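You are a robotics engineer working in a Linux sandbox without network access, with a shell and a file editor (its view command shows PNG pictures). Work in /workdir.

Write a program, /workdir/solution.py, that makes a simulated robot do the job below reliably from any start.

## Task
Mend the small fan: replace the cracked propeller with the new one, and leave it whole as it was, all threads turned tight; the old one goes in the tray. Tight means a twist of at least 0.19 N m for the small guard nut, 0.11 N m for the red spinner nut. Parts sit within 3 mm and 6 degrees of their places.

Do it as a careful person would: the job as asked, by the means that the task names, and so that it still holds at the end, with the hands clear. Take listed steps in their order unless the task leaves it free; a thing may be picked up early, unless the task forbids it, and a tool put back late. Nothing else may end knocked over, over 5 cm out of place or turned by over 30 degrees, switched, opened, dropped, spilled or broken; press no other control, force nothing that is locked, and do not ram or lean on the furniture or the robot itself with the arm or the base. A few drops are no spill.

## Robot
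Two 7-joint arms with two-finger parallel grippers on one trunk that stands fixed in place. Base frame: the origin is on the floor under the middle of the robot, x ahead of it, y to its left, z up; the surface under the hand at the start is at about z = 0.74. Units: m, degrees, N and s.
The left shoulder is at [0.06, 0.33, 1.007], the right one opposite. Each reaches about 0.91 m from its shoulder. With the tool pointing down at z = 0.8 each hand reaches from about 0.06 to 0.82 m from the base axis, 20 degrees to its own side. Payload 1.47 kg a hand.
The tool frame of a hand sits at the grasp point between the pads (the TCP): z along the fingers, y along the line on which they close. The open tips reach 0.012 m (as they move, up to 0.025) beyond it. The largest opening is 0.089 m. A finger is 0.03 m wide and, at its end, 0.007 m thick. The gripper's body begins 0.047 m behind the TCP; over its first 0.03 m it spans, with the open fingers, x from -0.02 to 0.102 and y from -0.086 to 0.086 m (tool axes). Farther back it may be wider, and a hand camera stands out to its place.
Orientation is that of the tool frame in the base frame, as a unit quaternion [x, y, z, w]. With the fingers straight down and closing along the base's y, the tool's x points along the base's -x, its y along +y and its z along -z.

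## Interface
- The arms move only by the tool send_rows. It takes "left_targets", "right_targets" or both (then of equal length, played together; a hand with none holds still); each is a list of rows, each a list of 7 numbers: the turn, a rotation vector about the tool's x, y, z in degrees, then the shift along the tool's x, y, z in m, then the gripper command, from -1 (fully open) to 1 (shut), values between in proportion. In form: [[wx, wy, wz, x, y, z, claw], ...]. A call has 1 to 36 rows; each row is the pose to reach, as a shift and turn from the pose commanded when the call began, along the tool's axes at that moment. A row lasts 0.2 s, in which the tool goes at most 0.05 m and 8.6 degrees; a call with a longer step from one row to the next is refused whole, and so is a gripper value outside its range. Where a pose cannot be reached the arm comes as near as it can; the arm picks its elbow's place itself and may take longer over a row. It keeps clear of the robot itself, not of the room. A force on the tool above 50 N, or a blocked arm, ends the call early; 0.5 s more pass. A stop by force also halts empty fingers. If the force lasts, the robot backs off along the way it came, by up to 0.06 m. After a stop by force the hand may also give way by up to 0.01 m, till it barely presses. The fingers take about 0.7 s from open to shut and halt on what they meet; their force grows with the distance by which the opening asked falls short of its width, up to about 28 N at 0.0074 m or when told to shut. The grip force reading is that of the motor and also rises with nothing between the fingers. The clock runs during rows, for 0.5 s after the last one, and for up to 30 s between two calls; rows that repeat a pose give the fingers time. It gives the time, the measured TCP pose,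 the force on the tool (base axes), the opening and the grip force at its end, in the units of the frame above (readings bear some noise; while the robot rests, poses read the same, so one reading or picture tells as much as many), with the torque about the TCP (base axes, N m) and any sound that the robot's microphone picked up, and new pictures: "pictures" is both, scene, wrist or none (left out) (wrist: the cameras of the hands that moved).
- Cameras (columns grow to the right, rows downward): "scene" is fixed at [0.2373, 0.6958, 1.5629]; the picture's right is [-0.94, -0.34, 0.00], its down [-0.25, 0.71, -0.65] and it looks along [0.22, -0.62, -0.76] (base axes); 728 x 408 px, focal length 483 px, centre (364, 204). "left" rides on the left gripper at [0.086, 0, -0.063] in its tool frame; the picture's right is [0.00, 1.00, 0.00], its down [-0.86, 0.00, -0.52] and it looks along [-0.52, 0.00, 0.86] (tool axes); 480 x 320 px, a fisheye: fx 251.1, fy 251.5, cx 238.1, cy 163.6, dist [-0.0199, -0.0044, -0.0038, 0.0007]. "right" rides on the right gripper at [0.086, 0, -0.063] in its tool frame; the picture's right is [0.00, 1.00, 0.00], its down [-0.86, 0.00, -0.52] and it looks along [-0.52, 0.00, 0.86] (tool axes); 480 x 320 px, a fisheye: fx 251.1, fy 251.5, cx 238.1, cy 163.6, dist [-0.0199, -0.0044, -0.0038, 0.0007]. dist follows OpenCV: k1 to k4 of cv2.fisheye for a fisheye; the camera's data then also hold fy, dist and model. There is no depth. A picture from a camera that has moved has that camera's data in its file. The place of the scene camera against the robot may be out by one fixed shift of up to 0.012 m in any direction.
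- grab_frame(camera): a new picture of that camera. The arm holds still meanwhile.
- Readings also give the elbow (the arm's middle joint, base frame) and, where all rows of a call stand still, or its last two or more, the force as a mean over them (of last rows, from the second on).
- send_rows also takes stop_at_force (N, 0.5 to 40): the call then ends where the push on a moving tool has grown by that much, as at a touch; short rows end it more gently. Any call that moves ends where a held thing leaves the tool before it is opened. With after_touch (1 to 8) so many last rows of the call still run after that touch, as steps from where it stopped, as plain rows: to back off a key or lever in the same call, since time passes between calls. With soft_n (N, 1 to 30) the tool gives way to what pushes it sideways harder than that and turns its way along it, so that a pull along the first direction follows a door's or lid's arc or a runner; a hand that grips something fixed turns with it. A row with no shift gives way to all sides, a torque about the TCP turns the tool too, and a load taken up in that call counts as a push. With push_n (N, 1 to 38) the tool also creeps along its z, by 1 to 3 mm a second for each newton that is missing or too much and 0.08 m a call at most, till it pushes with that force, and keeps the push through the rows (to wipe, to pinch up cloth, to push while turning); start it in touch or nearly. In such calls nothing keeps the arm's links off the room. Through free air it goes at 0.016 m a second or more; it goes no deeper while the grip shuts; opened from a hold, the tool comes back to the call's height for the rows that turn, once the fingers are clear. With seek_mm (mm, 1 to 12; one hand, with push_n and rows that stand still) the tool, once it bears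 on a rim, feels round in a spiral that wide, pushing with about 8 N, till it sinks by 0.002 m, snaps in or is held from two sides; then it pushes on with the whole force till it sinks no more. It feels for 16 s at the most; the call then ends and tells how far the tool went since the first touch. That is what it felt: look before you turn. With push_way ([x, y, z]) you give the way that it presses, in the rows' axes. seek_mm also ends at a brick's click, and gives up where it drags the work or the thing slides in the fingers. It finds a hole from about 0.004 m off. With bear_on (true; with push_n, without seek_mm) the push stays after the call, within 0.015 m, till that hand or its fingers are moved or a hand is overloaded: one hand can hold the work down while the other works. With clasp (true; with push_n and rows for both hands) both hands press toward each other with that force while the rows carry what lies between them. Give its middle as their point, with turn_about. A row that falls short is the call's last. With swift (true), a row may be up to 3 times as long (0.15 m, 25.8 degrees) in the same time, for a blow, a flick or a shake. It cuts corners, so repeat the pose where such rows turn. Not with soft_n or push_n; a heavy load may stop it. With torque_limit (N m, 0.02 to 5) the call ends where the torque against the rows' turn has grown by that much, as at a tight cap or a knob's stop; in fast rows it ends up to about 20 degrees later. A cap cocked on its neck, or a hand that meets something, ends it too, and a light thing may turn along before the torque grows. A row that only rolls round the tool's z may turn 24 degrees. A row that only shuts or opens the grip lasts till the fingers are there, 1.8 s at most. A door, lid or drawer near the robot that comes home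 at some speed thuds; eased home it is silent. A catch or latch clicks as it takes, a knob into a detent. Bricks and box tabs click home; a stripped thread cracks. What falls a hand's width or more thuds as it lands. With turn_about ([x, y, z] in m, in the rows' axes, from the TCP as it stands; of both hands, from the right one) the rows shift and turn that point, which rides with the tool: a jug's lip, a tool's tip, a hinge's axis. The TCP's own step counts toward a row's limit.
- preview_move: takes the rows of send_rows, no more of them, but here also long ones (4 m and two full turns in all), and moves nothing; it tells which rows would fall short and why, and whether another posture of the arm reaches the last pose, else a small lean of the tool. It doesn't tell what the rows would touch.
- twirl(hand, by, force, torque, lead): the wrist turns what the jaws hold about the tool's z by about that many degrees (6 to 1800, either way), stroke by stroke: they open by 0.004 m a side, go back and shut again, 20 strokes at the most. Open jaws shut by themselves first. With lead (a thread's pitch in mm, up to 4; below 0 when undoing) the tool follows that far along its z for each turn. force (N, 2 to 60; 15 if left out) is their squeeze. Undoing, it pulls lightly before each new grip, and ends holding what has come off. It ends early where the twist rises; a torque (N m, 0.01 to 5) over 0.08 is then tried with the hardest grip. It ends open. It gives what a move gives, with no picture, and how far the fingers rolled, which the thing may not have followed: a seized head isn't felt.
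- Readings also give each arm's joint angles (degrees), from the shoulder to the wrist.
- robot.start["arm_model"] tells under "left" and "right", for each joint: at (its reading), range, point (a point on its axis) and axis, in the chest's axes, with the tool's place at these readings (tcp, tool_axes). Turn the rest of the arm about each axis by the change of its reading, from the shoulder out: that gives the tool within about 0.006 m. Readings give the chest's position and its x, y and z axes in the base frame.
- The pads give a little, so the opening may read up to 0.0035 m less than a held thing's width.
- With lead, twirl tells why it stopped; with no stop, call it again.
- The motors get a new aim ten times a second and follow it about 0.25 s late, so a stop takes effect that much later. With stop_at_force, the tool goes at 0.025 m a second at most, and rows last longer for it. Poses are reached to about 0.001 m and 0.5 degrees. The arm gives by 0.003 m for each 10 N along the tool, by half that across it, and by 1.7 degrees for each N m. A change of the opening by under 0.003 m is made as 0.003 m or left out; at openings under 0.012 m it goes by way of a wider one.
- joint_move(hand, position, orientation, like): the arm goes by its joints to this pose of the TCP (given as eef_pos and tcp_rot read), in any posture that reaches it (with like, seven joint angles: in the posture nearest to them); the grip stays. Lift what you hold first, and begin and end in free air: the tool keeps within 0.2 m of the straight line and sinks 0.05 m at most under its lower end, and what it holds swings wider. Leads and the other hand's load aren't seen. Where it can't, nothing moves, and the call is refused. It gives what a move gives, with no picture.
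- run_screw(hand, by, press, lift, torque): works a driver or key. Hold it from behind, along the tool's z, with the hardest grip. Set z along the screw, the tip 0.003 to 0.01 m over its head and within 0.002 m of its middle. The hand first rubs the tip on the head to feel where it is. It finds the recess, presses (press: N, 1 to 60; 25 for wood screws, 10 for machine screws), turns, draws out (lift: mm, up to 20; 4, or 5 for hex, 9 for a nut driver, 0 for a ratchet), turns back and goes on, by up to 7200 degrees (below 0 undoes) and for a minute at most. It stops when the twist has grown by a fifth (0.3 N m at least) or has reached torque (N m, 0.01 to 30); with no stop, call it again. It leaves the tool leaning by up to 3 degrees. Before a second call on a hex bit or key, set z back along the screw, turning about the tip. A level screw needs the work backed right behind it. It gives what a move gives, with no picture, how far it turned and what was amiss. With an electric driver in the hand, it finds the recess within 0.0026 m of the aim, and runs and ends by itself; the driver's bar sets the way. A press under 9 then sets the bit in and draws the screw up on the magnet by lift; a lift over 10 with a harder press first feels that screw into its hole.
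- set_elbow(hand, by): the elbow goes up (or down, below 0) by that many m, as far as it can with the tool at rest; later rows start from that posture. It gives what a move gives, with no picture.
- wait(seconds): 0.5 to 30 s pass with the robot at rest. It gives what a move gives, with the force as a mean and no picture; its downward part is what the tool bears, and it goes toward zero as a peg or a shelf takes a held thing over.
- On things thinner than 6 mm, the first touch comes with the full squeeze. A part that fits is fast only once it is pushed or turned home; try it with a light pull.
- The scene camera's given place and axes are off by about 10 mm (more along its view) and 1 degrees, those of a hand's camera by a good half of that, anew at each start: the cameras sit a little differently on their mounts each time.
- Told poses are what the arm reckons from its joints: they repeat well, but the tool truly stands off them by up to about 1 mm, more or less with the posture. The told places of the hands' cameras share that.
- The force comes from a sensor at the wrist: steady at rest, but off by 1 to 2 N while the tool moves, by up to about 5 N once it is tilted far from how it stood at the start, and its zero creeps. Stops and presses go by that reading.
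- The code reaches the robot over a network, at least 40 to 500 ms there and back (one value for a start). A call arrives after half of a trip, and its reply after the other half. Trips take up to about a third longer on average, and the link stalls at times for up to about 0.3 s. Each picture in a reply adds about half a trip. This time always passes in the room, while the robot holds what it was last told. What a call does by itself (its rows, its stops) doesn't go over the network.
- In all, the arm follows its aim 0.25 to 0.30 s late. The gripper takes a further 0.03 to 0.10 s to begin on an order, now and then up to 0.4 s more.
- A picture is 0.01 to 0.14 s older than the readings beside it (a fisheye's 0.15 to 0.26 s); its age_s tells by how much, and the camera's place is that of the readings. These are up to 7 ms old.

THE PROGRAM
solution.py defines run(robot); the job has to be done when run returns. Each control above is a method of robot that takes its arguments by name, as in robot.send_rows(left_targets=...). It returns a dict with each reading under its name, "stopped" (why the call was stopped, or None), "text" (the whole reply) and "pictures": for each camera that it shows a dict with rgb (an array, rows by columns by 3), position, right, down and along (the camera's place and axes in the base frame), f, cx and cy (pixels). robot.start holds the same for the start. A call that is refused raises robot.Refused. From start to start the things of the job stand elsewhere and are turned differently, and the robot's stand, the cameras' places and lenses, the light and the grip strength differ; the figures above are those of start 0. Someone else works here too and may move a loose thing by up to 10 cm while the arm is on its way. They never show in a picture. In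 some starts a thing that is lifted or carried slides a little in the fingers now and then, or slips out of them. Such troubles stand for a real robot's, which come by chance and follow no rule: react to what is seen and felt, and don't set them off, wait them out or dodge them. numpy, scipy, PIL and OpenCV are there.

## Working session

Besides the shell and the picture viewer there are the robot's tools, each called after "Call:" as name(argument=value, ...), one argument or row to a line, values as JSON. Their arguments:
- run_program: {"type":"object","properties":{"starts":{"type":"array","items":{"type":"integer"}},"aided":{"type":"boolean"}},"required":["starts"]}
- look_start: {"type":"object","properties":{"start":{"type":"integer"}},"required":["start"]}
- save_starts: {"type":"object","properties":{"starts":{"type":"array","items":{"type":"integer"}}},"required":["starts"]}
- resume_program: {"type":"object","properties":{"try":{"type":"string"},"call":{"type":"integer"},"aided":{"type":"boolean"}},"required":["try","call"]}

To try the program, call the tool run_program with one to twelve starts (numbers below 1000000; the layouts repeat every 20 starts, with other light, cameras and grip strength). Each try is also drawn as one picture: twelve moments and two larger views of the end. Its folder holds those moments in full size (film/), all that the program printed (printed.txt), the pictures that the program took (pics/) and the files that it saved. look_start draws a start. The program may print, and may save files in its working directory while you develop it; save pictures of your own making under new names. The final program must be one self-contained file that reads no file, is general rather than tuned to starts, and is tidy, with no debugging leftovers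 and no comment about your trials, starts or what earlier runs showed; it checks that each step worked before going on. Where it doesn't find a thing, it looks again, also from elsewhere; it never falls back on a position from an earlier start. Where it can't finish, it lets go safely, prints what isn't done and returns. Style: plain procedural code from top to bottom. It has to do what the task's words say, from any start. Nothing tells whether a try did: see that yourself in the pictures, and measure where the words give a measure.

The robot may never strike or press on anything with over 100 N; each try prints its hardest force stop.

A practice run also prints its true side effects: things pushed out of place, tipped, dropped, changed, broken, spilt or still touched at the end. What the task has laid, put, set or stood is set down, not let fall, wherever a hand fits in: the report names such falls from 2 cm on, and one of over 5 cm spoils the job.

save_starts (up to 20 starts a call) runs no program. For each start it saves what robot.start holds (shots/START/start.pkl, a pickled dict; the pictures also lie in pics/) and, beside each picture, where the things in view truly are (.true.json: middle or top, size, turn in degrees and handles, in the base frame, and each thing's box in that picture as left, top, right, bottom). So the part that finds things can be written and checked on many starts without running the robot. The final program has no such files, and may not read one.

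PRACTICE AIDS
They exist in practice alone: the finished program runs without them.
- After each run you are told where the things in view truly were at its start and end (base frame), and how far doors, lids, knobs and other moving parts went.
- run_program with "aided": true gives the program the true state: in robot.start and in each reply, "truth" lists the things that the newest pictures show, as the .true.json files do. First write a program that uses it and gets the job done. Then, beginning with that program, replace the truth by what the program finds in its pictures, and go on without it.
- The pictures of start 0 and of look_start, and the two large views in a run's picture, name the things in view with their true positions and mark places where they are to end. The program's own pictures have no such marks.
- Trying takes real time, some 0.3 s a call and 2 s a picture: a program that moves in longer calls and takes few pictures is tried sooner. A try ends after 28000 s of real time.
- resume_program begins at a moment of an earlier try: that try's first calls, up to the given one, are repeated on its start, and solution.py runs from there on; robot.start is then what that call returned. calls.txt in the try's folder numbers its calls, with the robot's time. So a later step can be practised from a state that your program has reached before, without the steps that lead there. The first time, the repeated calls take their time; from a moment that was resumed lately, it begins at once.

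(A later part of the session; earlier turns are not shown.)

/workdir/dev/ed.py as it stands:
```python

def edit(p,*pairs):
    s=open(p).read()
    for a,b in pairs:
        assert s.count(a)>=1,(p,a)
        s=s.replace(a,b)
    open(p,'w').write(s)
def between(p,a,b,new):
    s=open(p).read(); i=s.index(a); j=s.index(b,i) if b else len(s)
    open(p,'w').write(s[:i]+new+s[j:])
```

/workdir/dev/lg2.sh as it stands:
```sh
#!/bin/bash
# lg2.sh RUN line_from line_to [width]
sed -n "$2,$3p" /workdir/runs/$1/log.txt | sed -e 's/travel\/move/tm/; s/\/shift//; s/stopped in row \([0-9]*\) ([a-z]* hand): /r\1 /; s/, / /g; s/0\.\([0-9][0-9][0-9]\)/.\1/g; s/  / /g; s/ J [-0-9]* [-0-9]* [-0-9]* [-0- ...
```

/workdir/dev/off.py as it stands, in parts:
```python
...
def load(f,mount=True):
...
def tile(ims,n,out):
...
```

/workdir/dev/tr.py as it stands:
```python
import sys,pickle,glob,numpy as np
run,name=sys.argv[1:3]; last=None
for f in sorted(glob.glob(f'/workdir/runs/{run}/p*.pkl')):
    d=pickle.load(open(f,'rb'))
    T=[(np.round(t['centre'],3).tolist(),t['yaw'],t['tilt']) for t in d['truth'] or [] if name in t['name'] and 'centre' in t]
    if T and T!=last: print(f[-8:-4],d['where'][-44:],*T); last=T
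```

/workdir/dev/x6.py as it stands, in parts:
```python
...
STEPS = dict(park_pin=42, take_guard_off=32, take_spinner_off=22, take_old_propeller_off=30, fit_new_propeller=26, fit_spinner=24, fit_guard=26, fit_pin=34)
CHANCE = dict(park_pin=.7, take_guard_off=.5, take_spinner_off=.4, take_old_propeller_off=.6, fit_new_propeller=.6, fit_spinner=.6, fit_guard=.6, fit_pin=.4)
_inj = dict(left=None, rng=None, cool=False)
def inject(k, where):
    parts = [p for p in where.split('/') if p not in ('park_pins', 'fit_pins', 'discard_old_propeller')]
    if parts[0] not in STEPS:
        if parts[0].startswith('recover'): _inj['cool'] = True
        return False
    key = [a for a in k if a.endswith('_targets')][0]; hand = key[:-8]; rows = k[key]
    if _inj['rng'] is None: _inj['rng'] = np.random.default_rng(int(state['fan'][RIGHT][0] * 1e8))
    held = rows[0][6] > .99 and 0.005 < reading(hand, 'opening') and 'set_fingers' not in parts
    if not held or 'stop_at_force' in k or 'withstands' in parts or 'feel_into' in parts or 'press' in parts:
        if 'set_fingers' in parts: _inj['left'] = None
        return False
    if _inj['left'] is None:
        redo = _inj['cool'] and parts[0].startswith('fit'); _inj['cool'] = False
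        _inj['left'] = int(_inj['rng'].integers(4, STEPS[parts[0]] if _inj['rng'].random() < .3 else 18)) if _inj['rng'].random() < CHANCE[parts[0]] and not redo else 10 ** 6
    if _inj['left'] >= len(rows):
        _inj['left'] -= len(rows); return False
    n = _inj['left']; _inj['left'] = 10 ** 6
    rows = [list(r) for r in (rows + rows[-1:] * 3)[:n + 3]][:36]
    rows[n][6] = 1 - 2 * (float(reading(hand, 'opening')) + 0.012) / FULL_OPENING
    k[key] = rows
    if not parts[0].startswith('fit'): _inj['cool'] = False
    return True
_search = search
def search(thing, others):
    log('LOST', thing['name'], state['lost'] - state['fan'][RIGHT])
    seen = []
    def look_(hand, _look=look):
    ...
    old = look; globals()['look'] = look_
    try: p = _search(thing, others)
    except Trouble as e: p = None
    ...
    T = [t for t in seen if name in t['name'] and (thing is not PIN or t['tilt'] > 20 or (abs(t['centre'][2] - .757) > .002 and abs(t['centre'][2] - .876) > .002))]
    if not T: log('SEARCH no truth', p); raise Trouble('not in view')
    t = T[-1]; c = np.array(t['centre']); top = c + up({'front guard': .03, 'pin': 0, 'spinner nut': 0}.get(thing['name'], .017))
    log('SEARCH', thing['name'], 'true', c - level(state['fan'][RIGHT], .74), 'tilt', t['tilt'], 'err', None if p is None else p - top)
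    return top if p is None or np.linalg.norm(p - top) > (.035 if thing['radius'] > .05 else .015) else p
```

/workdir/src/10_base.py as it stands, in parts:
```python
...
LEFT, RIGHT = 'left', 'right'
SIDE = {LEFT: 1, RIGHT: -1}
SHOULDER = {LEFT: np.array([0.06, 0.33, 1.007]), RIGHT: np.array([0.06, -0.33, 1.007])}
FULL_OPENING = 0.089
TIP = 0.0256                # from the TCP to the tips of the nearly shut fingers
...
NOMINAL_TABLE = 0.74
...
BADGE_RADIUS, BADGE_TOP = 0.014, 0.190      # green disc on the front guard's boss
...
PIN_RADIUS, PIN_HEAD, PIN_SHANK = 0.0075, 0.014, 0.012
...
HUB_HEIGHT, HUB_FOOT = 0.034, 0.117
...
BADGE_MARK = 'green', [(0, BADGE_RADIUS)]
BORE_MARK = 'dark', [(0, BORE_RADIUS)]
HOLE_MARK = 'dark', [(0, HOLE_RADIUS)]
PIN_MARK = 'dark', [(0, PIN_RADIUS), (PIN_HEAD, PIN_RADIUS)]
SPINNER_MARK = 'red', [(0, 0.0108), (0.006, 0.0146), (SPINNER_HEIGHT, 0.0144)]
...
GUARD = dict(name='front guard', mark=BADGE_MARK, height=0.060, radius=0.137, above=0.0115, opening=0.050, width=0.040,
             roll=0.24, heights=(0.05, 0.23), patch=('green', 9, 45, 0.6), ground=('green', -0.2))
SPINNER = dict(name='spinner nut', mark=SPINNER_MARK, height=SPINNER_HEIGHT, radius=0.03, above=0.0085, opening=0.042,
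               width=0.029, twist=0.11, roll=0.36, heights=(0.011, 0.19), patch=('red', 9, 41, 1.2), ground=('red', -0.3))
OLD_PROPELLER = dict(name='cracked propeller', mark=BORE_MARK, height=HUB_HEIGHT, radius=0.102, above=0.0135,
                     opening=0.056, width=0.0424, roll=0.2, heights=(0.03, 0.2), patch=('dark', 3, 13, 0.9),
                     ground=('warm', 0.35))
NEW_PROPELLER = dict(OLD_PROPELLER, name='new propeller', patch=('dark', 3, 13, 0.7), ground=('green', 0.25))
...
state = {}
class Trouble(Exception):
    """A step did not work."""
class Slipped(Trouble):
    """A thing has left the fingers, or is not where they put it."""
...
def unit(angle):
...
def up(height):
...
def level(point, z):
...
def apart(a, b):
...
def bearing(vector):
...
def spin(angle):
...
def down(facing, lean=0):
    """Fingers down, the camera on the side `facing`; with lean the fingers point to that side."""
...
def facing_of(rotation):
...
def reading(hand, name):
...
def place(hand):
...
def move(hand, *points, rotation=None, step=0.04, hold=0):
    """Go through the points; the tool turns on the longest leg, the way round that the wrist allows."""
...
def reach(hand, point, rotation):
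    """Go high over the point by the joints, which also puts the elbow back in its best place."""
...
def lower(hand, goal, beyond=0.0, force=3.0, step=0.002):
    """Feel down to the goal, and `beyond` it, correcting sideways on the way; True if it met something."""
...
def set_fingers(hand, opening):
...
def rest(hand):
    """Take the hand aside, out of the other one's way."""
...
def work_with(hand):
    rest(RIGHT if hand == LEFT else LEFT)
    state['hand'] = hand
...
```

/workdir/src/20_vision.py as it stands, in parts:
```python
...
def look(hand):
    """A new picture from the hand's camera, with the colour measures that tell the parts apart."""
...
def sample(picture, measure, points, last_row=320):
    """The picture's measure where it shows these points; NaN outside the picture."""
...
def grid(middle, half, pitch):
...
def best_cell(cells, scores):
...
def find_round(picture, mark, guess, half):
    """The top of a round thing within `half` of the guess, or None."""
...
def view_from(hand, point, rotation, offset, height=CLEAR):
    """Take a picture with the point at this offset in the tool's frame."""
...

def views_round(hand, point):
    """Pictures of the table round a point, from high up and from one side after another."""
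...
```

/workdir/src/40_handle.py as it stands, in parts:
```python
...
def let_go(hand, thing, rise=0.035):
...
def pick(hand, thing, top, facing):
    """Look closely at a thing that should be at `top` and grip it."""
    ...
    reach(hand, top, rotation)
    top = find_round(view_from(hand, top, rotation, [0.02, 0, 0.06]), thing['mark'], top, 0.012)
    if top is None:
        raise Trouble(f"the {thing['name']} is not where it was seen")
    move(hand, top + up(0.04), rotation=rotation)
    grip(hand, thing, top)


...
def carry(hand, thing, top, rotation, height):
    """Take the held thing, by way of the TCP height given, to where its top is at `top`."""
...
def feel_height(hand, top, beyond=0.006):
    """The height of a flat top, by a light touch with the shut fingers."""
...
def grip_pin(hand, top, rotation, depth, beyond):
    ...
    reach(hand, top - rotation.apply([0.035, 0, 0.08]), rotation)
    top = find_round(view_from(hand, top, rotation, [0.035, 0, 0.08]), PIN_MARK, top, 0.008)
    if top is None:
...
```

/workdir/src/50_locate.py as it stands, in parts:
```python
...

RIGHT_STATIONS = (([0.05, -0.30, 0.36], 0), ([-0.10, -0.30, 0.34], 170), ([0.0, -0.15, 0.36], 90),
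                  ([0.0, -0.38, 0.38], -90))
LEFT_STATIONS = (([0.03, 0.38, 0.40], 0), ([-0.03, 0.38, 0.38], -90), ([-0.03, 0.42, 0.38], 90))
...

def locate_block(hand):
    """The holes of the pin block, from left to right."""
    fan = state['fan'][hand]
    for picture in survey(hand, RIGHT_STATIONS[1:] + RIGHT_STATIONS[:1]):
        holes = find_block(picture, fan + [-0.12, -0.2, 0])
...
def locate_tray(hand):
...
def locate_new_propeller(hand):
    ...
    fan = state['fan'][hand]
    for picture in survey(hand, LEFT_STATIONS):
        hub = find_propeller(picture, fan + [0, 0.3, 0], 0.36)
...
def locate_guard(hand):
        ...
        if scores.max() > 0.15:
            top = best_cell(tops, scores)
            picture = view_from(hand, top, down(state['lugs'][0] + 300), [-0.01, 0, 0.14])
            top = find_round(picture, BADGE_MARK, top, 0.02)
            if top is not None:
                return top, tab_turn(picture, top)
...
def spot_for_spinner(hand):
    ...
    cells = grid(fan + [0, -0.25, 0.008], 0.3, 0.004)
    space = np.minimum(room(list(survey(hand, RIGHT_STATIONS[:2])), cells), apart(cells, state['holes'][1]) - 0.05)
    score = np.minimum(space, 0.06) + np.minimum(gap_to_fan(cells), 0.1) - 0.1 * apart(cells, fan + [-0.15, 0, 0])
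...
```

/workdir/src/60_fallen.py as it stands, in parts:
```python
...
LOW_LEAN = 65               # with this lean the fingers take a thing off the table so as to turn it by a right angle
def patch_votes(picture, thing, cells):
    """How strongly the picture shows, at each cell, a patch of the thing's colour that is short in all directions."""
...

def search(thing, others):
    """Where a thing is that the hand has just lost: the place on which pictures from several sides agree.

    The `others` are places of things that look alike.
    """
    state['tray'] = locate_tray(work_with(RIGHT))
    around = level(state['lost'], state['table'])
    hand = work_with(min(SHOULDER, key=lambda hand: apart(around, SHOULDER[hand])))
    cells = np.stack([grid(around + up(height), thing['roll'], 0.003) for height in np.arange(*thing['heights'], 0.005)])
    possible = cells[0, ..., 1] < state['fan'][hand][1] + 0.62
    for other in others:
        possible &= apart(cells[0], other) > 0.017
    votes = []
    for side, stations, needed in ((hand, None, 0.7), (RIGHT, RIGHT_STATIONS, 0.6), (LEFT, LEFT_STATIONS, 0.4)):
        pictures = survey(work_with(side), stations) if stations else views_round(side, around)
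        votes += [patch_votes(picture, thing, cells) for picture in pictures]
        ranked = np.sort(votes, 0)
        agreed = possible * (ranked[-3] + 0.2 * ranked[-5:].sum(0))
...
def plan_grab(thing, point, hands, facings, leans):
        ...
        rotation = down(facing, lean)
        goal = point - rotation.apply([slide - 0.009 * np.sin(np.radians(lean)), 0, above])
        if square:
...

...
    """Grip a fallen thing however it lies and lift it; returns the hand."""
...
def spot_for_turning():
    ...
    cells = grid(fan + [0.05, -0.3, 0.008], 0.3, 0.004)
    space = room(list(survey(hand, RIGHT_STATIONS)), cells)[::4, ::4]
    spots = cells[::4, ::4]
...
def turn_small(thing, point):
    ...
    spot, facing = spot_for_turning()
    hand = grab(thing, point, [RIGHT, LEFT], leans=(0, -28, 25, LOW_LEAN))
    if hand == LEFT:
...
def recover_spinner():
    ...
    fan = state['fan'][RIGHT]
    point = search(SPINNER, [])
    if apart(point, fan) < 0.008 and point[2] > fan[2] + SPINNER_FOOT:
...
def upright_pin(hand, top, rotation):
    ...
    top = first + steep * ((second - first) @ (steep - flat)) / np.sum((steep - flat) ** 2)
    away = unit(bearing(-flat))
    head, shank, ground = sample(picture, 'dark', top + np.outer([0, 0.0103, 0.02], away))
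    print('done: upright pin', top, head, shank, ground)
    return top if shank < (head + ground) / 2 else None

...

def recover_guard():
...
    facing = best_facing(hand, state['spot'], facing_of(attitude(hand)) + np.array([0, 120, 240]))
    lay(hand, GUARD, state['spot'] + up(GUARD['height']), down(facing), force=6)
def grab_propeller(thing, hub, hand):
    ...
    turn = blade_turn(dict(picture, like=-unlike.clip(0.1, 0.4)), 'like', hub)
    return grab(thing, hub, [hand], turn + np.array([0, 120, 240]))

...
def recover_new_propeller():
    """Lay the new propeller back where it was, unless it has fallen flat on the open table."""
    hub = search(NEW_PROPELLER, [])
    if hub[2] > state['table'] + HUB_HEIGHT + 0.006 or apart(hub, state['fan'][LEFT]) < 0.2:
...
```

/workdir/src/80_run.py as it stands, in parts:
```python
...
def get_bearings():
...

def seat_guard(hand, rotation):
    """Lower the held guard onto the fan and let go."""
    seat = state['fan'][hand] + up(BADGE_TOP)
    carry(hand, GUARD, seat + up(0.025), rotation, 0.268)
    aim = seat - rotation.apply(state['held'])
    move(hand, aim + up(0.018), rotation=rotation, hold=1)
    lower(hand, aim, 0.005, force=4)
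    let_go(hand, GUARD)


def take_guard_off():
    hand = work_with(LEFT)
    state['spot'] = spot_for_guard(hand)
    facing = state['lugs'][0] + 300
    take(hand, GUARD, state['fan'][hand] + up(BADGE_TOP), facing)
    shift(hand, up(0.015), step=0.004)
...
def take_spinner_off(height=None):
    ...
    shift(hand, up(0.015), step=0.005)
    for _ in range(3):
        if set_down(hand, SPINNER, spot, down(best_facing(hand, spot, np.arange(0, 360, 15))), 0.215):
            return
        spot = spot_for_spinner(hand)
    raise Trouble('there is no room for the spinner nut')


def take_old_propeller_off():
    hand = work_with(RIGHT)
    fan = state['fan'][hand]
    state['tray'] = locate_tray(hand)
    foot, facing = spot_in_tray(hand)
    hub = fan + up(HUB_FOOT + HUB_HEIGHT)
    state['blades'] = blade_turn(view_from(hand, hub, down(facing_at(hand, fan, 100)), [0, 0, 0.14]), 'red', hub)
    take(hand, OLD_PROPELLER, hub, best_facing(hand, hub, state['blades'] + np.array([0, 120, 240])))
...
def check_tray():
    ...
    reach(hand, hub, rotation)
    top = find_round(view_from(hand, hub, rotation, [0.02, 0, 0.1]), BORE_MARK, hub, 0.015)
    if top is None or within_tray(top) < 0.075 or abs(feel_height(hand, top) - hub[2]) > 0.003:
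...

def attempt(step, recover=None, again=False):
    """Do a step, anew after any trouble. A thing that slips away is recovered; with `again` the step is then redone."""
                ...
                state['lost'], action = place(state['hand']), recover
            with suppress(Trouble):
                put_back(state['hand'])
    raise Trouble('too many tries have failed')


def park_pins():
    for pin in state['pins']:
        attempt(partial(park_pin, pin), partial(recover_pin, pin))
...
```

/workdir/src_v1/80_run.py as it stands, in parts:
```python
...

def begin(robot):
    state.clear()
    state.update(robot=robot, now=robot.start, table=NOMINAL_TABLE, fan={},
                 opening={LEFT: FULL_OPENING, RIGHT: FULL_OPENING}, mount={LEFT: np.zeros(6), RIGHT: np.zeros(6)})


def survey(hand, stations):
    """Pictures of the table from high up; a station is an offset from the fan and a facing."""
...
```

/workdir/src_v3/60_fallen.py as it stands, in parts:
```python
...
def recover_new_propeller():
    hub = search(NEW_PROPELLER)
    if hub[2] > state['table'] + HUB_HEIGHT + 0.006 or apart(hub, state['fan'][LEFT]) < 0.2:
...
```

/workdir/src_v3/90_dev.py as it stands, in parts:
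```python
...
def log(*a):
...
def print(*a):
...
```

```bash
cd /workdir && python dev/tr.py 026_start66 'spinner'; grep -n "PRINT" runs/026_start64/log.txt | cut -c1-150; n=$(grep -n "does not stand" runs/026_start64/log.txt | head -1 | cut -d: -f1); dev/lg2.sh 026_start64 $((n-22)) $n | sed 's/park_pins\/park_pin\///'; grep -h "pin stands\|pin pressed" runs/026*/log.txt | awk '{printf "%s %s %.1f | ", substr($5,1,2),substr($6,1,1),$7*1000} END{print ""}'
```

```text
p001 get_bearings/find_fan/look ([0.505, -0.02, 0.9], -90.0, 0)
p034 ke_old_propeller_off/locate_tray/survey/look ([0.576, -0.229, 0.749], -141.0, 0)
p043 fit_spinner/locate_spinner/views_round/look ([0.639, -0.255, 0.749], -135.0, 0)
p045 fit_guard/locate_guard/views_round/look ([0.505, -0.02, 0.9], -67.0, 0)
119:PRINT t=222.1 a pin does not stand in the block; trying again
149:PRINT t=278.5 done: search pin 1.1358000040054321 [0.3952, -0.3153, 0.762]
159:PRINT t=296.5 done: turning spot 0.13 [-0.138, -0.472, 0.008] -120.6591
160:PRINT t=296.5 done: grab -0.0026 right 90.0 [0.0, 0.0, -1.0]
179:PRINT t=343.3 done: lie 757 1.0608 [0.0038, 0.004] [0.4192, -0.5411, 0.7465]
198:PRINT t=380.4 done: lie 936 1.4676 [0.0035, 0.0059] [0.4093, -0.5506, 0.7465]
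219:PRINT t=423.9 done: lie 940 1.3862 [0.0034, 0.0062] [0.4174, -0.5453, 0.7465]
363:PRINT t=902.5 done: hub proud by -0.0002
399:PRINT t=1125.5 done: spinner proud by 0.0003
432:PRINT t=1182.1 done: guard proud by 0.0002
468:PRINT t=1241.3 done: pin stands False 0.0016
474:PRINT t=1249.0 done: pin pressed True 0.0011
511:PRINT t=1313.6 done: pin stands False 0.0017
519:PRINT t=1324.6 done: pin pressed True -0.0003
554:PRINT t=1384.8 done: pin stands False 0.0021
561:PRINT t=1394.0 done: pin pressed True 0.0009
563:PRINT t=1395.5 The fan is mended.
#97 pic p026 right stand_pin/look
#98 R grip_pin/sf p [.3952 -.2806 .8341] fac 89.4 tilt 0.0 F [0.1 0.2 0.0] w .0207 
#99 R grip_pin/reach/move p [.3942 -.2809 1.0496] fac 89.4 tilt 0.2 F [0.4 0.1 0.1] w .0207 
#100 R grip_pin/reach joint_move p [.5084 -.1489 1.0492] fac -120.7 tilt 0.1 F [0.0 0.2 -0.2] w .0207 
#101 R grip_pin/view_from/tm p [.5086 -.1489 .967] fac -120.4 tilt 0.1 F [0.1 0.0 0.3] w .0207 
#102 pic p027 right grip_pin/view_from/look
#103 R grip_pin/move p [.4896 -.1843 .9217] fac -120.5 tilt 0.3 F [0.0 0.0 0.1] w .0207 
#104 R grip_pin/lower p [.4901 -.1829 .9072] fac -120.5 tilt 0.3 F [0.2 0.1 0.2] w .0207 
#105 R grip_pin/lower p [.4903 -.1841 .9023] fac -120.5 tilt 0.3 F [0.4 0.0 0.6] w .0207 ['r5 TOUCH']
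#106 R grip_pin/sf p [.4895 -.1837 .9023] fac -120.4 tilt 0.3 F [-2.1 1.1 1.1] w .0147 
#107 R park_pins/park_pin p [.4899 -.1841 .9384] fac -120.5 tilt 0.3 F [0.0 0.0 0.0] w .0147 ['heard: pop']
#108 R park_pins/park_pin p [.3947 -.3167 .8283] fac -109.9 tilt 0.4 F [0.3 0.1 0.2] w .0147 
#109 R park_pins/park_pin p [.3947 -.3164 .8283] fac -89.8 tilt 0.3 F [0.0 0.0 0.1] w .0147 
#110 R stand_pin/insert_pin/move p [.3956 -.321 .8236] fac -90.4 tilt 0.5 F [0.2 0.0 0.2] w .0147 
#111 pic p028 right stand_pin/insert_pin/look
#112 R stand_pin/insert_pin/move p [.3946 -.3216 .8099] fac -90.4 tilt 0.3 F [0.2 0.2 0.2] w .0147 
#113 R stand_pin/insert_pin/feel_into/lower p [.3958 -.3207 .8008] fac -90.4 tilt 0.3 F [0.1 0.1 0.2] w .0147 
#114 R stand_pin/insert_pin/feel_into/lower p [.3948 -.3205 .7893] fac -90.4 tilt 0.3 F [0.2 0.0 0.1] w .0147 
#115 R stand_pin/touch p [.3959 -.321 .7843] fac -90.4 tilt 0.3 F [0.3 0.0 0.2] w .0147 ['r6 TOUCH']
#116 R stand_pin/let_go/sf p [.3957 -.3211 .7843] fac -90.4 tilt 0.3 F [0.2 0.0 0.1] w .0297 
#117 R stand_pin/let_go p [.3952 -.3213 .8341] fac -90.4 tilt 0.3 F [0.0 0.0 0.2] w .0297 
#118 pic p029 right stand_pin/look
PRINT t=222.1 a pin does not stand in the block; trying again
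st F 1.6 | pr T -0.1 | st F 1.5 | pr T -0.7 | st F 1.5 | pr T -0.4 | st F 1.6 | pr T 0.8 | st F 1.7 | pr T 0.4 | st F 2.0 | pr T 0.4 | st F 1.2 | pr T -0.0 | st F 1.1 | pr T -0.1 | st T 1.6 | pr F -0.3 | st F 1.6 | pr T 1.1 | st F 1.7 | pr T -0.3 | st F 2.1 | pr T 0.9 | st F 1.0 | pr T -0.7 | st F 0.7 | pr T 0.6 | st F 1.5 | pr T -0.4 | st F 1.1 | pr T 0.4 | st F 1.5 | pr T 0.3 | st F 1.4 | pr T -0.5 | st F 1.4 | pr T 0.4 | st F 1.0 | pr T -0.6 | st T -0.1 | pr T -0.1 | st F 1.4 | pr T -0.3 | st F 1.7 | pr T 0.6 | st F 1.3 | pr T -0.6 | st F 1.4 | pr T 0.4 | st F 1.6 | pr T -0.6 | st F 1.7 | pr T -0.6 | st F 1.1 | pr T 0.5 | st F 1.3 | pr T -0.5 | st F 1.1 | pr T -0.7 | st F 1.3 | pr T -0.5 | st F 1.3 | pr T -0.5 | st F 0.9 | pr T 0.4 | 
```

```bash
cd /workdir && python dev/tr.py 026_start64 'guard pin' | sed -n '3,12p' | cut -c1-230; python dev/inhand.py 026_start64 026_start60| grep pin; grep -h "stand_pin/touch" runs/026*/log.txt | awk '{printf "%s ", $8}' ; python - <<'E'
import sys; sys.path.insert(0,'dev')
from off import *
ims=[]
for f in ('025','026','027','028','029','030'):
    p=load('runs/026_start64/p'+f+'.pkl'); print(f,p['d']['where']); ims.append(cv2.resize(p['rgb'][60:300,120:360,::-1],None,fx=2,fy=2,interpolation=cv2.INTER_CUBIC))
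tile(ims,3,'/tmp/a.png')
E
```

```text
p023 park_pins/park_pin/stand_pin/look ([0.396, -0.252, 0.757], -179.0, 0) ([0.491, 0.04, 0.876], -90.0, 0) ([0.492, -0.18, 0.876], -90.0, 0)
p025 park_pins/park_pin/stand_pin/insert_pin/look ([0.396, -0.252, 0.757], -179.0, 0) ([0.395, -0.286, 0.796], -120.0, 1) ([0.492, -0.18, 0.876], -90.0, 0)
p026 park_pins/park_pin/stand_pin/look ([0.396, -0.252, 0.757], -179.0, 0) ([0.396, -0.284, 0.757], -121.0, 0) ([0.492, -0.18, 0.876], -90.0, 0)
p028 park_pins/park_pin/stand_pin/insert_pin/look ([0.396, -0.252, 0.757], -179.0, 0) ([0.396, -0.284, 0.757], -121.0, 0) ([0.396, -0.317, 0.797], -60.0, 1)
p029 park_pins/park_pin/stand_pin/look ([0.396, -0.252, 0.757], -179.0, 0) ([0.396, -0.284, 0.757], -121.0, 0) ([0.396, -0.317, 0.757], -60.0, 0)
p044 recover_pin/turn_small/lie_of/view_from/look ([0.396, -0.252, 0.757], -179.0, 0) ([0.396, -0.284, 0.757], -121.0, 0) ([0.418, -0.542, 0.753], 90.0, 1)
p045 recover_pin/turn_small/lie_of/view_from/look ([0.396, -0.252, 0.757], -179.0, 0) ([0.396, -0.284, 0.757], -121.0, 0) ([0.411, -0.548, 0.748], 149.0, 90)
p046 recover_pin/turn_small/lie_of/view_from/look ([0.396, -0.252, 0.757], -179.0, 0) ([0.396, -0.284, 0.757], -121.0, 0) ([0.415, -0.548, 0.748], -31.0, 90)
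p047 k_pins/recover_pin/stand_pin/insert_pin/look ([0.396, -0.252, 0.757], -179.0, 0) ([0.396, -0.284, 0.757], -121.0, 0) ([0.396, -0.317, 0.795], 72.0, 0)
p048 park_pins/recover_pin/stand_pin/look ([0.396, -0.252, 0.757], -179.0, 0) ([0.396, -0.284, 0.757], -121.0, 0) ([0.396, -0.317, 0.757], 72.0, 0)
start64 p022 r park_pins/park_pin guard pin [-3.6 -0.1 26.7] yaw -89 tilt 0
start64 p025 r park_pins/park_pin guard pin [-4.3  0.3 27.2] yaw 150 tilt 1
start64 p028 r park_pins/park_pin guard pin [-3.9 -0.2 26.6] yaw 30 tilt 1
start64 p047 r park_pins/recover_ guard pin [-5.9  0.5 29.4] yaw 72 tilt 0
start64 p069 r fit_pins/fit_pin/i guard pin [-3.6  0.  24.4] yaw 162 tilt 0
start64 p071 r fit_pins/fit_pin/i guard pin [-4.3 -0.1 24.2] yaw 150 tilt 0
start64 p073 r fit_pins/fit_pin/i guard pin [-4.6  0.5 23.9] yaw -89 tilt 0
start60 p021 r park_pins/park_pin guard pin [-4.2  0.3 26.9] yaw -90 tilt 5
start60 p036 r park_pins/recover_ guard pin [-6.3 -1.  29.3] yaw -171 tilt 5
start60 p039 r park_pins/park_pin guard pin [-5.4  0.4 26.6] yaw 30 tilt 2
0.785] 0.7824] 0.7844] 0.7842] 0.7842] 0.785] 0.7848] 0.7845] 0.7862] 0.7849] 0.785] 0.785] 0.7841] 0.7844] 0.7843] 0.7821] 0.7853] 0.7846] 0.7853] 0.7847] 0.7848] 0.7849] 0.7869] 0.7843] 0.7869] 0.7846] 0.7841] 0.7849] 0.784] 0.7843] 0.7845] 0.785] 0.7845] 0.7847] 0.7837] 0.7846] 0.7839] 025 park_pins/park_pin/stand_pin/insert_pin/look
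026 park_pins/park_pin/stand_pin/look
027 park_pins/park_pin/grip_pin/view_from/look
028 park_pins/park_pin/stand_pin/insert_pin/look
029 park_pins/park_pin/stand_pin/look
030 park_pins/recover_pin/upright_pin/view_from/look
```

View /tmp/a.png

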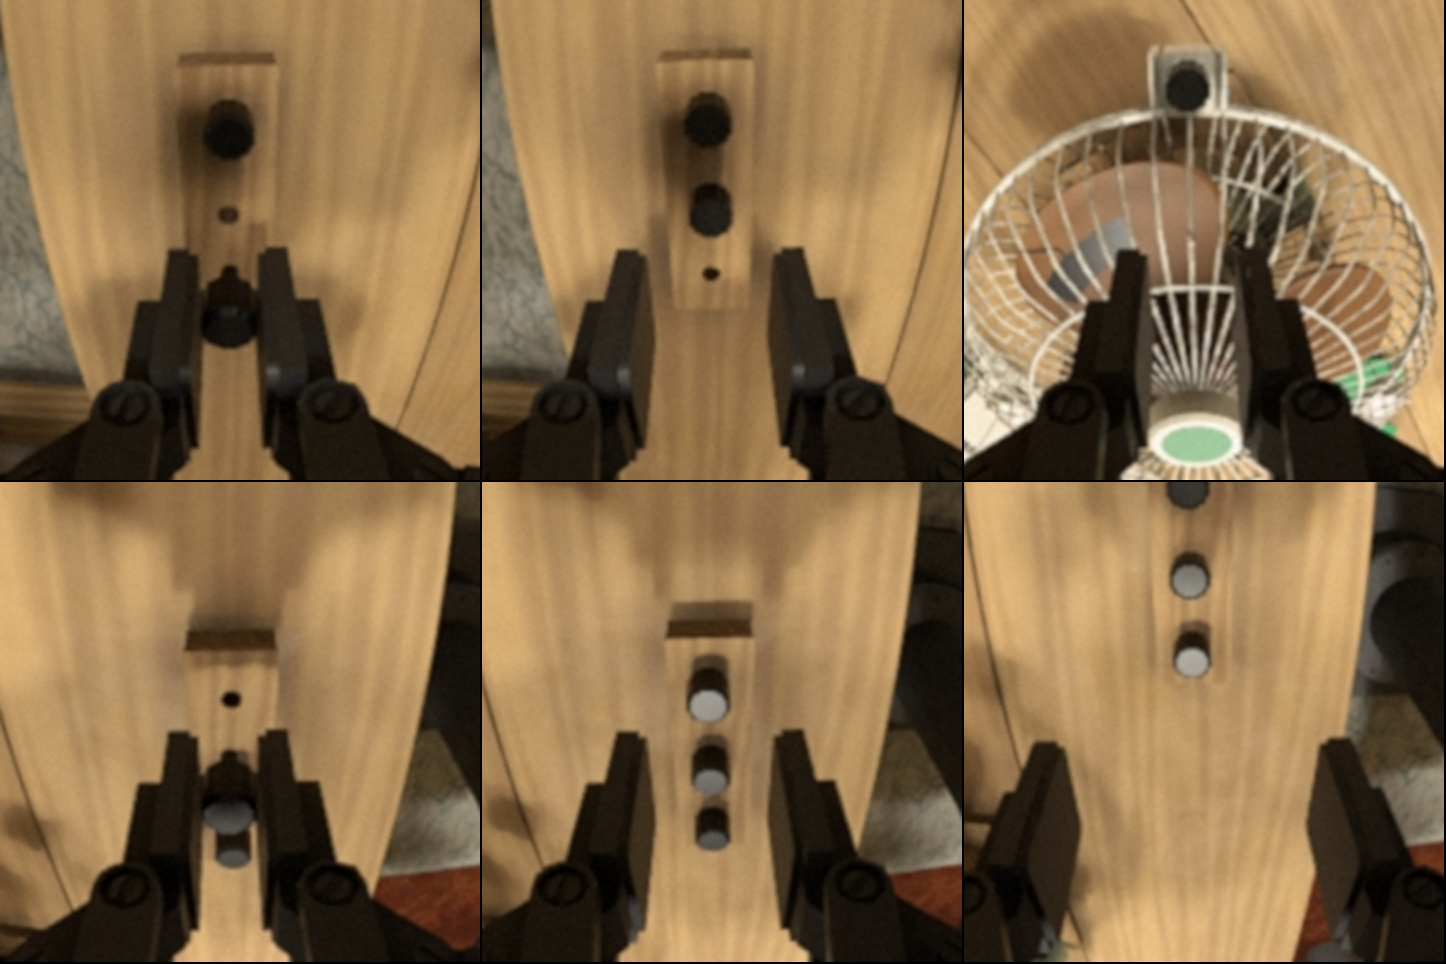

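```bash
cd /workdir && cat > dev/ev5.py <<'E'
import sys; sys.path.insert(0,'/workdir/dev')
from off import *
res={}
for f in sorted(glob.glob('/workdir/runs/02[35-9]*/p*.pkl')):
    d=pickle.load(open(f,'rb')); w=d['where']
    if not ('grip_pin' in w or w.endswith('stand_pin/look') or 'upright_pin' in w): continue
    p=load(f); h=d['hand']; tcp=np.array(d['r'][h+'_eef_pos'])
    T=[t for t in d['truth'] if 'guard pin' in t['name'] and t['tilt']<3]
    if not T: continue
    q=Rotation.from_quat(d['r'][h+'_tcp_rot']); tgt=tcp+q.apply([.035 if 'grip_pin' in w else 0,0,.08])
    t=min(T,key=lambda t:apart(np.array(t['centre']),tgt)); c=np.array(t['centre'])
    if apart(c,tgt)>.02 or min(abs(c[2]-.757),abs(c[2]-.876))>.002: continue
    top=level(c,d['fan'][h][2]+(.1485 if c[2]>.8 else .030))
    r=[find_round(p,(m,PIN_MARK[1]),top,.008) for m in('dark','black')]
    k='lug' if c[2]>.8 else 'block'
    res.setdefault(k,[]).append([np.full(2,np.nan) if x is None else (x-top)[:2]*1000 for x in r])
    if any(x is None for x in r): print(f[14:],w[-30:],k,[x is not None for x in r])
for k,v in res.items():
    v=np.array(v); print(k,len(v),'mean',np.nanmean(v,0).round(2).tolist(),'sd',np.nanstd(v,0).round(2).tolist(),'maxdiff',np.nanmax(np.abs(v[:,0]-v[:,1])).round(2))
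E
python dev/ev5.py; for s in 60 61 62 63 64 65 66 67 68 69 70 71; do grep "fit_spinner/tighten/withstands" runs/026_start$s/log.txt | tail -1 | sed -e 's/, / /g; s/ J .*//' | cut -d' ' -f6-; done; python dev/tr.py 026_start60 spinner | tail -3
```

```text
025_start42/p035.pkl recover_pin/stand_pin/look block [False, False]
025_start46/p036.pkl recover_pin/stand_pin/look block [False, False]
026_start65/p026.pkl rk_pin/grip_pin/view_from/look lug [False, True]
lug 75 mean [[0.08, -0.01], [0.1, 0.01]] sd [[0.69, 0.83], [0.69, 0.85]] maxdiff 0.77
block 126 mean [[-0.06, -0.25], [-0.02, -0.18]] sd [[0.6, 1.16], [0.6, 0.84]] maxdiff 5.58
p [0.4553 -0.0697 0.9177] fac 42.3 tilt 0.6 F [0.7 0.0 0.6] Tz 0.13 w 0.0288
p [0.5049 0.03 0.9165] fac -52.6 tilt 0.3 F [0.4 -0.4 -0.1] Tz 0.19 w 0.0288
p [0.5553 0.0798 0.9169] fac -44.6 tilt 0.7 F [1.0 0.1 -0.2] Tz 0.16 w 0.0295
p [0.4553 0.0307 0.9191] fac -44.4 tilt 0.6 F [0.1 -0.3 0.3] Tz 0.18 w 0.0295
p [0.5551 -0.0695 0.9159] fac -89.9 tilt 0.7 F [0.3 -0.4 0.5] Tz 0.31 w 0.0288
p [0.5554 0.0296 0.9184] fac -54.2 tilt 0.3 F [-0.9 -0.4 0.5] Tz 0.2 w 0.03
p [0.505 -0.0197 0.9197] fac -60.0 tilt 0.9 F [0.7 0.4 -0.3] Tz 0.16 w 0.0296
p [0.605 0.0297 0.9171] fac -54.3 tilt 0.1 F [0.3 -0.3 -0.2] Tz 0.21 w 0.0297
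p [0.5544 0.0307 0.9179] fac -53.3 tilt 0.3 F [0.5 -0.3 0.8] Tz 0.19 w 0.0296
p [0.4547 -0.0697 0.9173] fac -54.1 tilt 0.9 F [0.2 -0.3 0.7] Tz 0.2 w 0.0296
p [0.4544 0.0308 0.9199] fac -42.6 tilt 0.7 F [0.0 0.3 -0.2] Tz 0.14 w 0.0295
p [0.5551 0.0796 0.9176] fac -45.7 tilt 0.4 F [-0.2 -0.7 -0.1] Tz 0.14 w 0.0297
p001 get_bearings/find_fan/look ([0.455, -0.07, 0.9], -90.0, 0)
p046 ke_old_propeller_off/locate_tray/survey/look ([0.271, -0.184, 0.749], 54.0, 0)
p055 fit_guard/locate_guard/views_round/look ([0.455, -0.07, 0.9], -85.0, 0)
```

```bash
cd /workdir && python - <<'E'
import sys; sys.path.insert(0,'dev')
from off import *
ims=[];P=[]
for f in range(79,89):
    p=load('runs/026_start60/p%03d.pkl'%f); P.append(p)
    if f<85: ims.append(p['rgb'][...,::-1].copy())
print(p['d']['lost'],[q['d']['where'][-18:] for q in P])
tile(ims,3,'/tmp/a.png')
state['table']=p['d']['table']
cells=np.stack([grid(np.array([.48,.08,h]),.08,.003) for h in np.arange(.8,.94,.005)])
v=[patch_votes(q,GUARD,cells) for q in P[:6]]; r=np.sort(v,0); a=r[-3]+.2*r[-5:].sum(0); b=best_cell(cells,a)
print(a.max(),b,[float(best_cell(x,a).round(2)) for x in v],[sample(q,'green',b[None]).round(2) for q in P[:6]])
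print([np.percentile(q['green'][q['green']>.15],[25,50,75,95]).round(2) for q in P[:3]])
E
```

```text
[ 0.4653 -0.0113  1.0064] ['h/views_round/look', 'h/views_round/look', 'h/views_round/look', 'h/views_round/look', 'h/views_round/look', 'h/views_round/look', 'search/survey/look', 'search/survey/look', 'search/survey/look', 'search/survey/look']
0.29629445 [0.403 0.003 0.86 ] [0.0, 0.1899999976158142, 0.18000000715255737, 0.009999999776482582, 0.2199999988079071, 0.0] [array([0.25], dtype=float32), array([0.69], dtype=float32), array([0.46], dtype=float32), array([0.11], dtype=float32), array([0.41], dtype=float32), array([0.73], dtype=float32)]
[array([0.3 , 0.52, 0.66, 0.74]), array([0.32, 0.54, 0.68, 0.73]), array([0.37, 0.52, 0.63, 0.69])]
```

View /tmp/a.png

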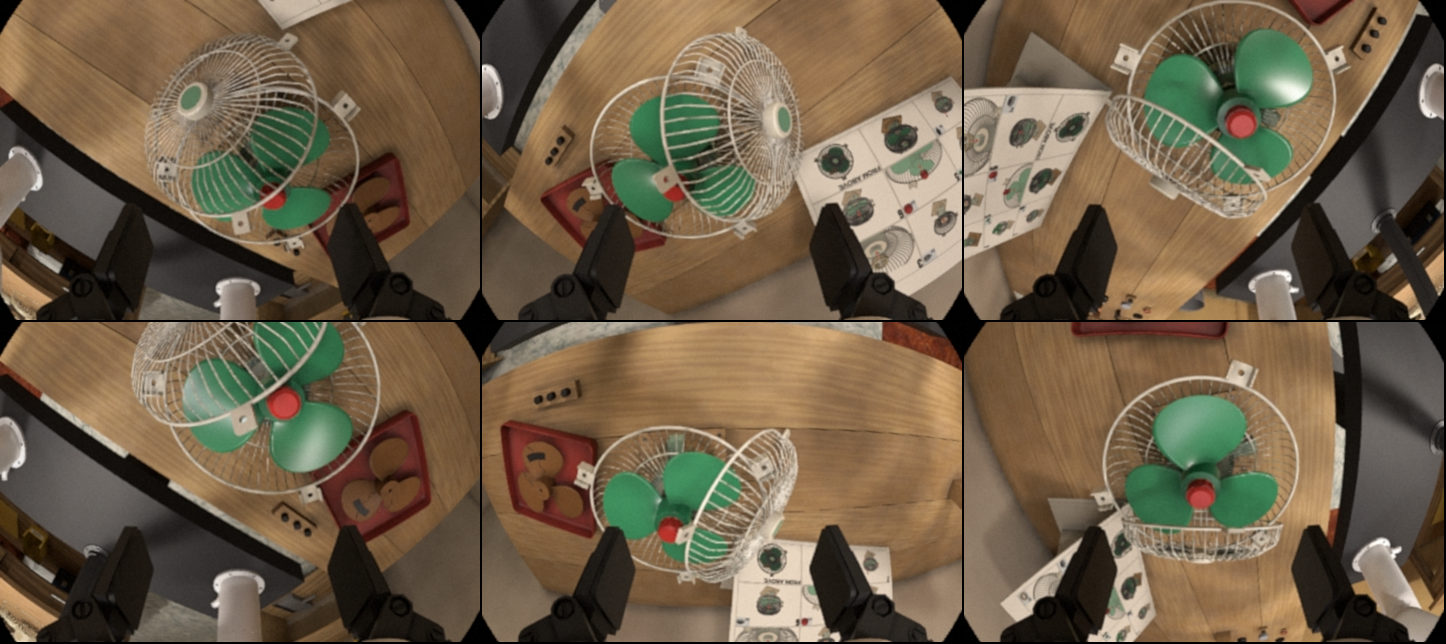

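```bash
cd /workdir && python - <<'E'
import sys; sys.path.insert(0,'dev')
from ed import *
edit('src/10_base.py',("PIN_MARK = 'dark'","PIN_MARK = 'black'"),("radius=0.03, above=0.0085","radius=0.03, above=0.0098"))
edit('src/20_vision.py',('''def views_round(hand, point):''','''def sight(hand, mark, top, rotation, offset, half):
    """Look closely for a round thing, also from two other sides in case of glare: its top, or None, and the picture."""
    for aside in ([0, 0, 0], [0, 0.045, 0.06], [0, -0.045, 0.06]):
        picture = view_from(hand, top, rotation, np.add(offset, aside))
        seen = find_round(picture, mark, top, half)
        if seen is not None:
            break
    return seen, picture


def views_round(hand, point):'''))
edit('src/40_handle.py',
("    top = find_round(view_from(hand, top, rotation, [0.02, 0, 0.06]), thing['mark'], top, 0.012)","    top, _ = sight(hand, thing['mark'], top, rotation, [0.02, 0, 0.06], 0.012)"),
("    move(hand, top + up(0.04), rotation=rotation)\n    grip","    move(hand, level(top, place(hand)[2] - 0.01), top + up(0.04), rotation=rotation)\n    grip"),
("    top = find_round(view_from(hand, top, rotation, [0.035, 0, 0.08]), PIN_MARK, top, 0.008)","    top, _ = sight(hand, PIN_MARK, top, rotation, [0.035, 0, 0.08], 0.008)"))
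edit('src/50_locate.py',("""            top = best_cell(tops, scores)
            picture = view_from(hand, top, down(state['lugs'][0] + 300), [-0.01, 0, 0.14])
            top = find_round(picture, BADGE_MARK, top, 0.02)
""","""            rotation = down(state['lugs'][0] + 300)
            top, picture = sight(hand, BADGE_MARK, best_cell(tops, scores), rotation, [-0.01, 0, 0.14], 0.02)
"""))
edit('src/80_run.py',("    top = find_round(view_from(hand, hub, rotation, [0.02, 0, 0.1]), BORE_MARK, hub, 0.015)","    top, _ = sight(hand, BORE_MARK, hub, rotation, [0.02, 0, 0.1], 0.015)"))
between('src/80_run.py',"def seat_guard","def take_guard_off",'''def seat_guard(hand, rotation):
    """Lower the held guard onto the fan, turned a little to and fro until its tabs drop into the lugs, and let go."""
    seat = state['fan'][hand] + up(BADGE_TOP)
    carry(hand, GUARD, seat + up(0.025), rotation, 0.268)
    for turn in 1.2 * np.array([0, 1, 2, 3, -1, -2, -3, 4, 5, -4, -5, 0]):
        turned = spin(turn) * rotation
        aim = seat - turned.apply(state['held'])
        move(hand, aim + up(0.018), rotation=turned, hold=1)
        lower(hand, aim, 0.005, force=4)
        if place(hand)[2] < aim[2] + 0.003:
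            break
    let_go(hand, GUARD)


''')
between('src/80_run.py',"    seat_guard(hand, rotation)\n    proud","def attempt(",'''    for _ in range(3):
        seat_guard(hand, rotation)
        height = feel_height(hand, seat)
        print('done: guard proud by', height - seat[2])
        if height < seat[2] + 0.0008:
            return
        try:
            pick(hand, GUARD, level(seat, height), facing_of(rotation))
        except Trouble:
            break
    raise Slipped('the front guard is not down in its seat')


''')
edit('src/60_fallen.py',
('''def search(thing, others):
    """Where a thing is that the hand has just lost: the place on which pictures from several sides agree.

    The `others` are places of things that look alike.
    """''','''def search(thing, others=(), radius=0.017):
    """Where a thing is that the hand has just lost: the place on which pictures from several sides agree.

    The `others` are the tops of things that look alike; nothing under them or within the radius counts.
    """'''),
("""    possible = cells[0, ..., 1] < state['fan'][hand][1] + 0.62
    for other in others:
        possible &= apart(cells[0], other) > 0.017
""","""    possible = cells[..., 1] < state['fan'][hand][1] + 0.62
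    for other in others:
        possible &= (apart(cells, other) > radius) | (cells[..., 2] > other[2] + 0.04)
"""),
("""    for side, stations, needed in ((hand, None, 0.7), (RIGHT, RIGHT_STATIONS, 0.6), (LEFT, LEFT_STATIONS, 0.4)):
        pictures = survey(work_with(side), stations) if stations else views_round(side, around)
        votes += [patch_votes(picture, thing, cells) for picture in pictures]
""","""    for side, needed in ((None, 0.75), (state['loser'], 0.7), (OTHER[state['loser']], 0.4)):
        pictures = survey(work_with(side)) if side else views_round(hand, around)
        votes += [patch_votes(picture, thing, cells) for picture in pictures]
"""),
("    state['tray'] = locate_tray(work_with(RIGHT))\n    around","    loser = state['hand']\n    state['tray'] = locate_tray(work_with(RIGHT))\n    around"),
("state['loser']","loser"),
("search(SPINNER, [])","search(SPINNER)"),("search(NEW_PROPELLER, [])","search(NEW_PROPELLER)"),
("[slide - 0.009 * np.sin(np.radians(lean)), 0, above]","[0 if square else slide - 0.009 * np.sin(np.radians(lean)), 0, above]"),
("""    away = unit(bearing(-flat))
    head, shank, ground = sample(picture, 'dark', top + np.outer([0, 0.0103, 0.02], away))
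    print('done: upright pin', top, head, shank, ground)
    return top if shank < (head + ground) / 2 else None""",
"""    near = unit(bearing(flat))
    wall, beyond = sample(picture, 'black', top + np.array([PIN_RADIUS * near - up(PIN_HEAD / 2), -0.0103 * near]))
    print('done: upright pin', top, wall, beyond)
    return top if beyond < wall - 0.7 else None"""),
("""def recover_guard():
    hand = grab(GUARD, search(GUARD, []), [LEFT])
""",'''def grab_flat(thing, top, hand, facings):
    """Grip a fallen guard or propeller by its middle; one that stands high beside the fan leans against it."""
    fan = state['fan'][hand]
    slant = np.hypot(thing['height'], 0.88 * thing['radius'])
    lean = np.degrees(np.arcsin(min((top[2] - fan[2]) / slant, 0.97)) - np.arcsin(thing['height'] / slant))
    if apart(top, fan) < 0.1 or lean < 18:
        return grab(thing, top, [hand], facings)
    return grab(thing, top, [hand], bearing(fan - top) + np.array([0, -18, 18]), (lean,))


def recover_guard():
    badge = search(GUARD, [state['fan'][LEFT] + up(HUB_FOOT)], OLD_PROPELLER['radius'] + 0.01)
    hand = grab_flat(GUARD, badge, LEFT, range(0, 360, 15))
'''),
("    return grab(thing, hub, [hand], turn + np.array([0, 120, 240]))","    return grab_flat(thing, hub, hand, turn + np.array([0, 120, 240]))"),
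("def grab(thing, point, hands, facings=range(0, 360, 15), leans=(0,)):","def grab(thing, point, hands, facings, leans=(0,)):"),
("[RIGHT, LEFT], leans=(0, -28, 25, LOW_LEAN))","[RIGHT, LEFT], range(0, 360, 15), (0, -28, 25, LOW_LEAN))"),
("survey(hand, RIGHT_STATIONS)","survey(hand)"),
)
between('src/50_locate.py',"RIGHT_STATIONS = ","def locate_block",'''# Places for a view of the table from high up: an offset from the fan and a facing.
STATIONS = {LEFT: (([0.03, 0.38, 0.40], 0), ([-0.03, 0.38, 0.38], -90), ([-0.03, 0.42, 0.38], 90)),
            RIGHT: (([0.05, -0.30, 0.36], 0), ([-0.10, -0.30, 0.34], 170), ([0.0, -0.15, 0.36], 90),
                    ([0.0, -0.38, 0.38], -90))}


def survey(hand, order=None):
    """Pictures of the table on the hand's side, from one station after another."""
    if state['opening'][hand] or reading(hand, 'opening') < 0.003:
        set_fingers(hand, FULL_OPENING)
    for number in order or range(len(STATIONS[hand])):
        offset, facing = STATIONS[hand][number]
        reach(hand, state['fan'][hand] + offset, down(facing))
        yield look(hand)


''')
edit('src/50_locate.py',("survey(hand, RIGHT_STATIONS[1:] + RIGHT_STATIONS[:1])","survey(hand, (1, 2, 3, 0))"),("survey(hand, RIGHT_STATIONS[:2])","survey(hand, (0, 1))"),("survey(hand, RIGHT_STATIONS)","survey(hand)"),("survey(hand, LEFT_STATIONS)","survey(hand)"))
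edit('src/10_base.py',("SIDE = {LEFT: 1, RIGHT: -1}\n","SIDE = {LEFT: 1, RIGHT: -1}\nOTHER = {LEFT: RIGHT, RIGHT: LEFT}\n"),("rest(RIGHT if hand == LEFT else LEFT)","rest(OTHER[hand])"))
s=open('dev/x6.py').read()
s=s.replace("def search(thing, others):","def search(thing, *a):").replace("_search(thing, others)","_search(thing, *a)")
s=s.replace("return top if p is None or np.linalg.norm(p - top) > (.035 if thing['radius'] > .05 else .015) else p","if p is None: raise Trouble('not found')\n    return p")
s=s.replace("if not T: log('SEARCH no truth', p); raise Trouble('not in view')","if not T and p is not None: log('SEARCH no truth', p); return p\n    if not T: raise Trouble('not in view')")
open('dev/x6.py','w').write(s)
E
grep -n "STATIONS" src/*.py | cut -c1-120; sed -n '/^def fit_guard/,/^def attempt/p' src/80_run.py
```

```text
src/50_locate.py:4:STATIONS = {LEFT: (([0.03, 0.38, 0.40], 0), ([-0.03, 0.38, 0.38], -90), ([-0.03, 0.42, 0.38], 90)),
src/50_locate.py:13:    for number in order or range(len(STATIONS[hand])):
src/50_locate.py:14:        offset, facing = STATIONS[hand][number]
def fit_guard():
    hand = work_with(LEFT)
    seat = state['fan'][hand] + up(BADGE_TOP)
    top, turn = locate_guard(hand)
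    lug = np.mean([wrap(bearing(pin['home'] - state['fan'][pin['hand']]) - pin['angle']) for pin in state['pins']])
    lug += state['lugs'][0]
    turn = wrap(turn - lug, 120)
    pick(hand, GUARD, top, lug + turn + 300)
    rotation = down(facing_of(attitude(hand)) - turn)
    lift(hand, GUARD)
    for _ in range(3):
        seat_guard(hand, rotation)
        height = feel_height(hand, seat)
        print('done: guard proud by', height - seat[2])
        if height < seat[2] + 0.0008:
            return
        try:
            pick(hand, GUARD, level(seat, height), facing_of(rotation))
        except Trouble:
            break
    raise Slipped('the front guard is not down in its seat')


def attempt(step, recover=None, again=False):
```

```bash
cd /workdir && python - <<'E'
import sys; sys.path.insert(0,'dev')
from ed import *
edit('src/80_run.py',("    for _ in range(3):\n        seat_guard(hand, rotation)","    for tries_left in (2, 1, 0):\n        seat_guard(hand, rotation)"),
("""            return
        try:
            pick(hand, GUARD, level(seat, height), facing_of(rotation))
        except Trouble:
            break
    raise Slipped('the front guard is not down in its seat')
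""","""            return
        with suppress(Trouble):
            if tries_left:
                pick(hand, GUARD, level(seat, height), facing_of(rotation))
                continue
        raise Slipped('the front guard is not down in its seat')
"""))
s=open('dev/x6.py').read()
s=s.replace("int(_inj['rng'].integers(4, STEPS[parts[0]] if _inj['rng'].random() < .3 else 18))","int(_inj['rng'].integers(*RANGE[parts[0]]) if parts[0] in RANGE else _inj['rng'].integers(4, STEPS[parts[0]] if _inj['rng'].random() < .3 else 18))")
s=s.replace("_inj = dict(","RANGE = {}\n_inj = dict(")
s+='''
def begin(robot):
    state.clear()
    state.update(robot=robot, now=robot.start, hand=RIGHT, table=NOMINAL_TABLE, fan={}, at={}, failed=[],
                 opening={LEFT: FULL_OPENING, RIGHT: FULL_OPENING}, mount={LEFT: np.zeros(6), RIGHT: np.zeros(6)})
    get_bearings()
'''
open('dev/x6.py','w').write(s)
open('dev/x7.py','w').write(s+'''
CHANCE = dict.fromkeys(STEPS, 0); CHANCE.update(take_guard_off=1, fit_guard=0)
RANGE.update(take_guard_off=(7, 17))
_tab = tab_turn
def tab_turn(p, b):
    e = _inj['rng'].choice([-1, 1]) * _inj['rng'].uniform(1, 5); log('PRINT yaw error', e)
    return _tab(p, b) + e
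def experiment(robot):
    begin(robot); park_pins()
    for i in range(3):
        attempt(take_guard_off, recover_guard)
        attempt(fit_guard, recover_guard, again=True)
    rest(LEFT)
''')
E
dev/build.sh dev x7
```

```text
1704 solution.py
```

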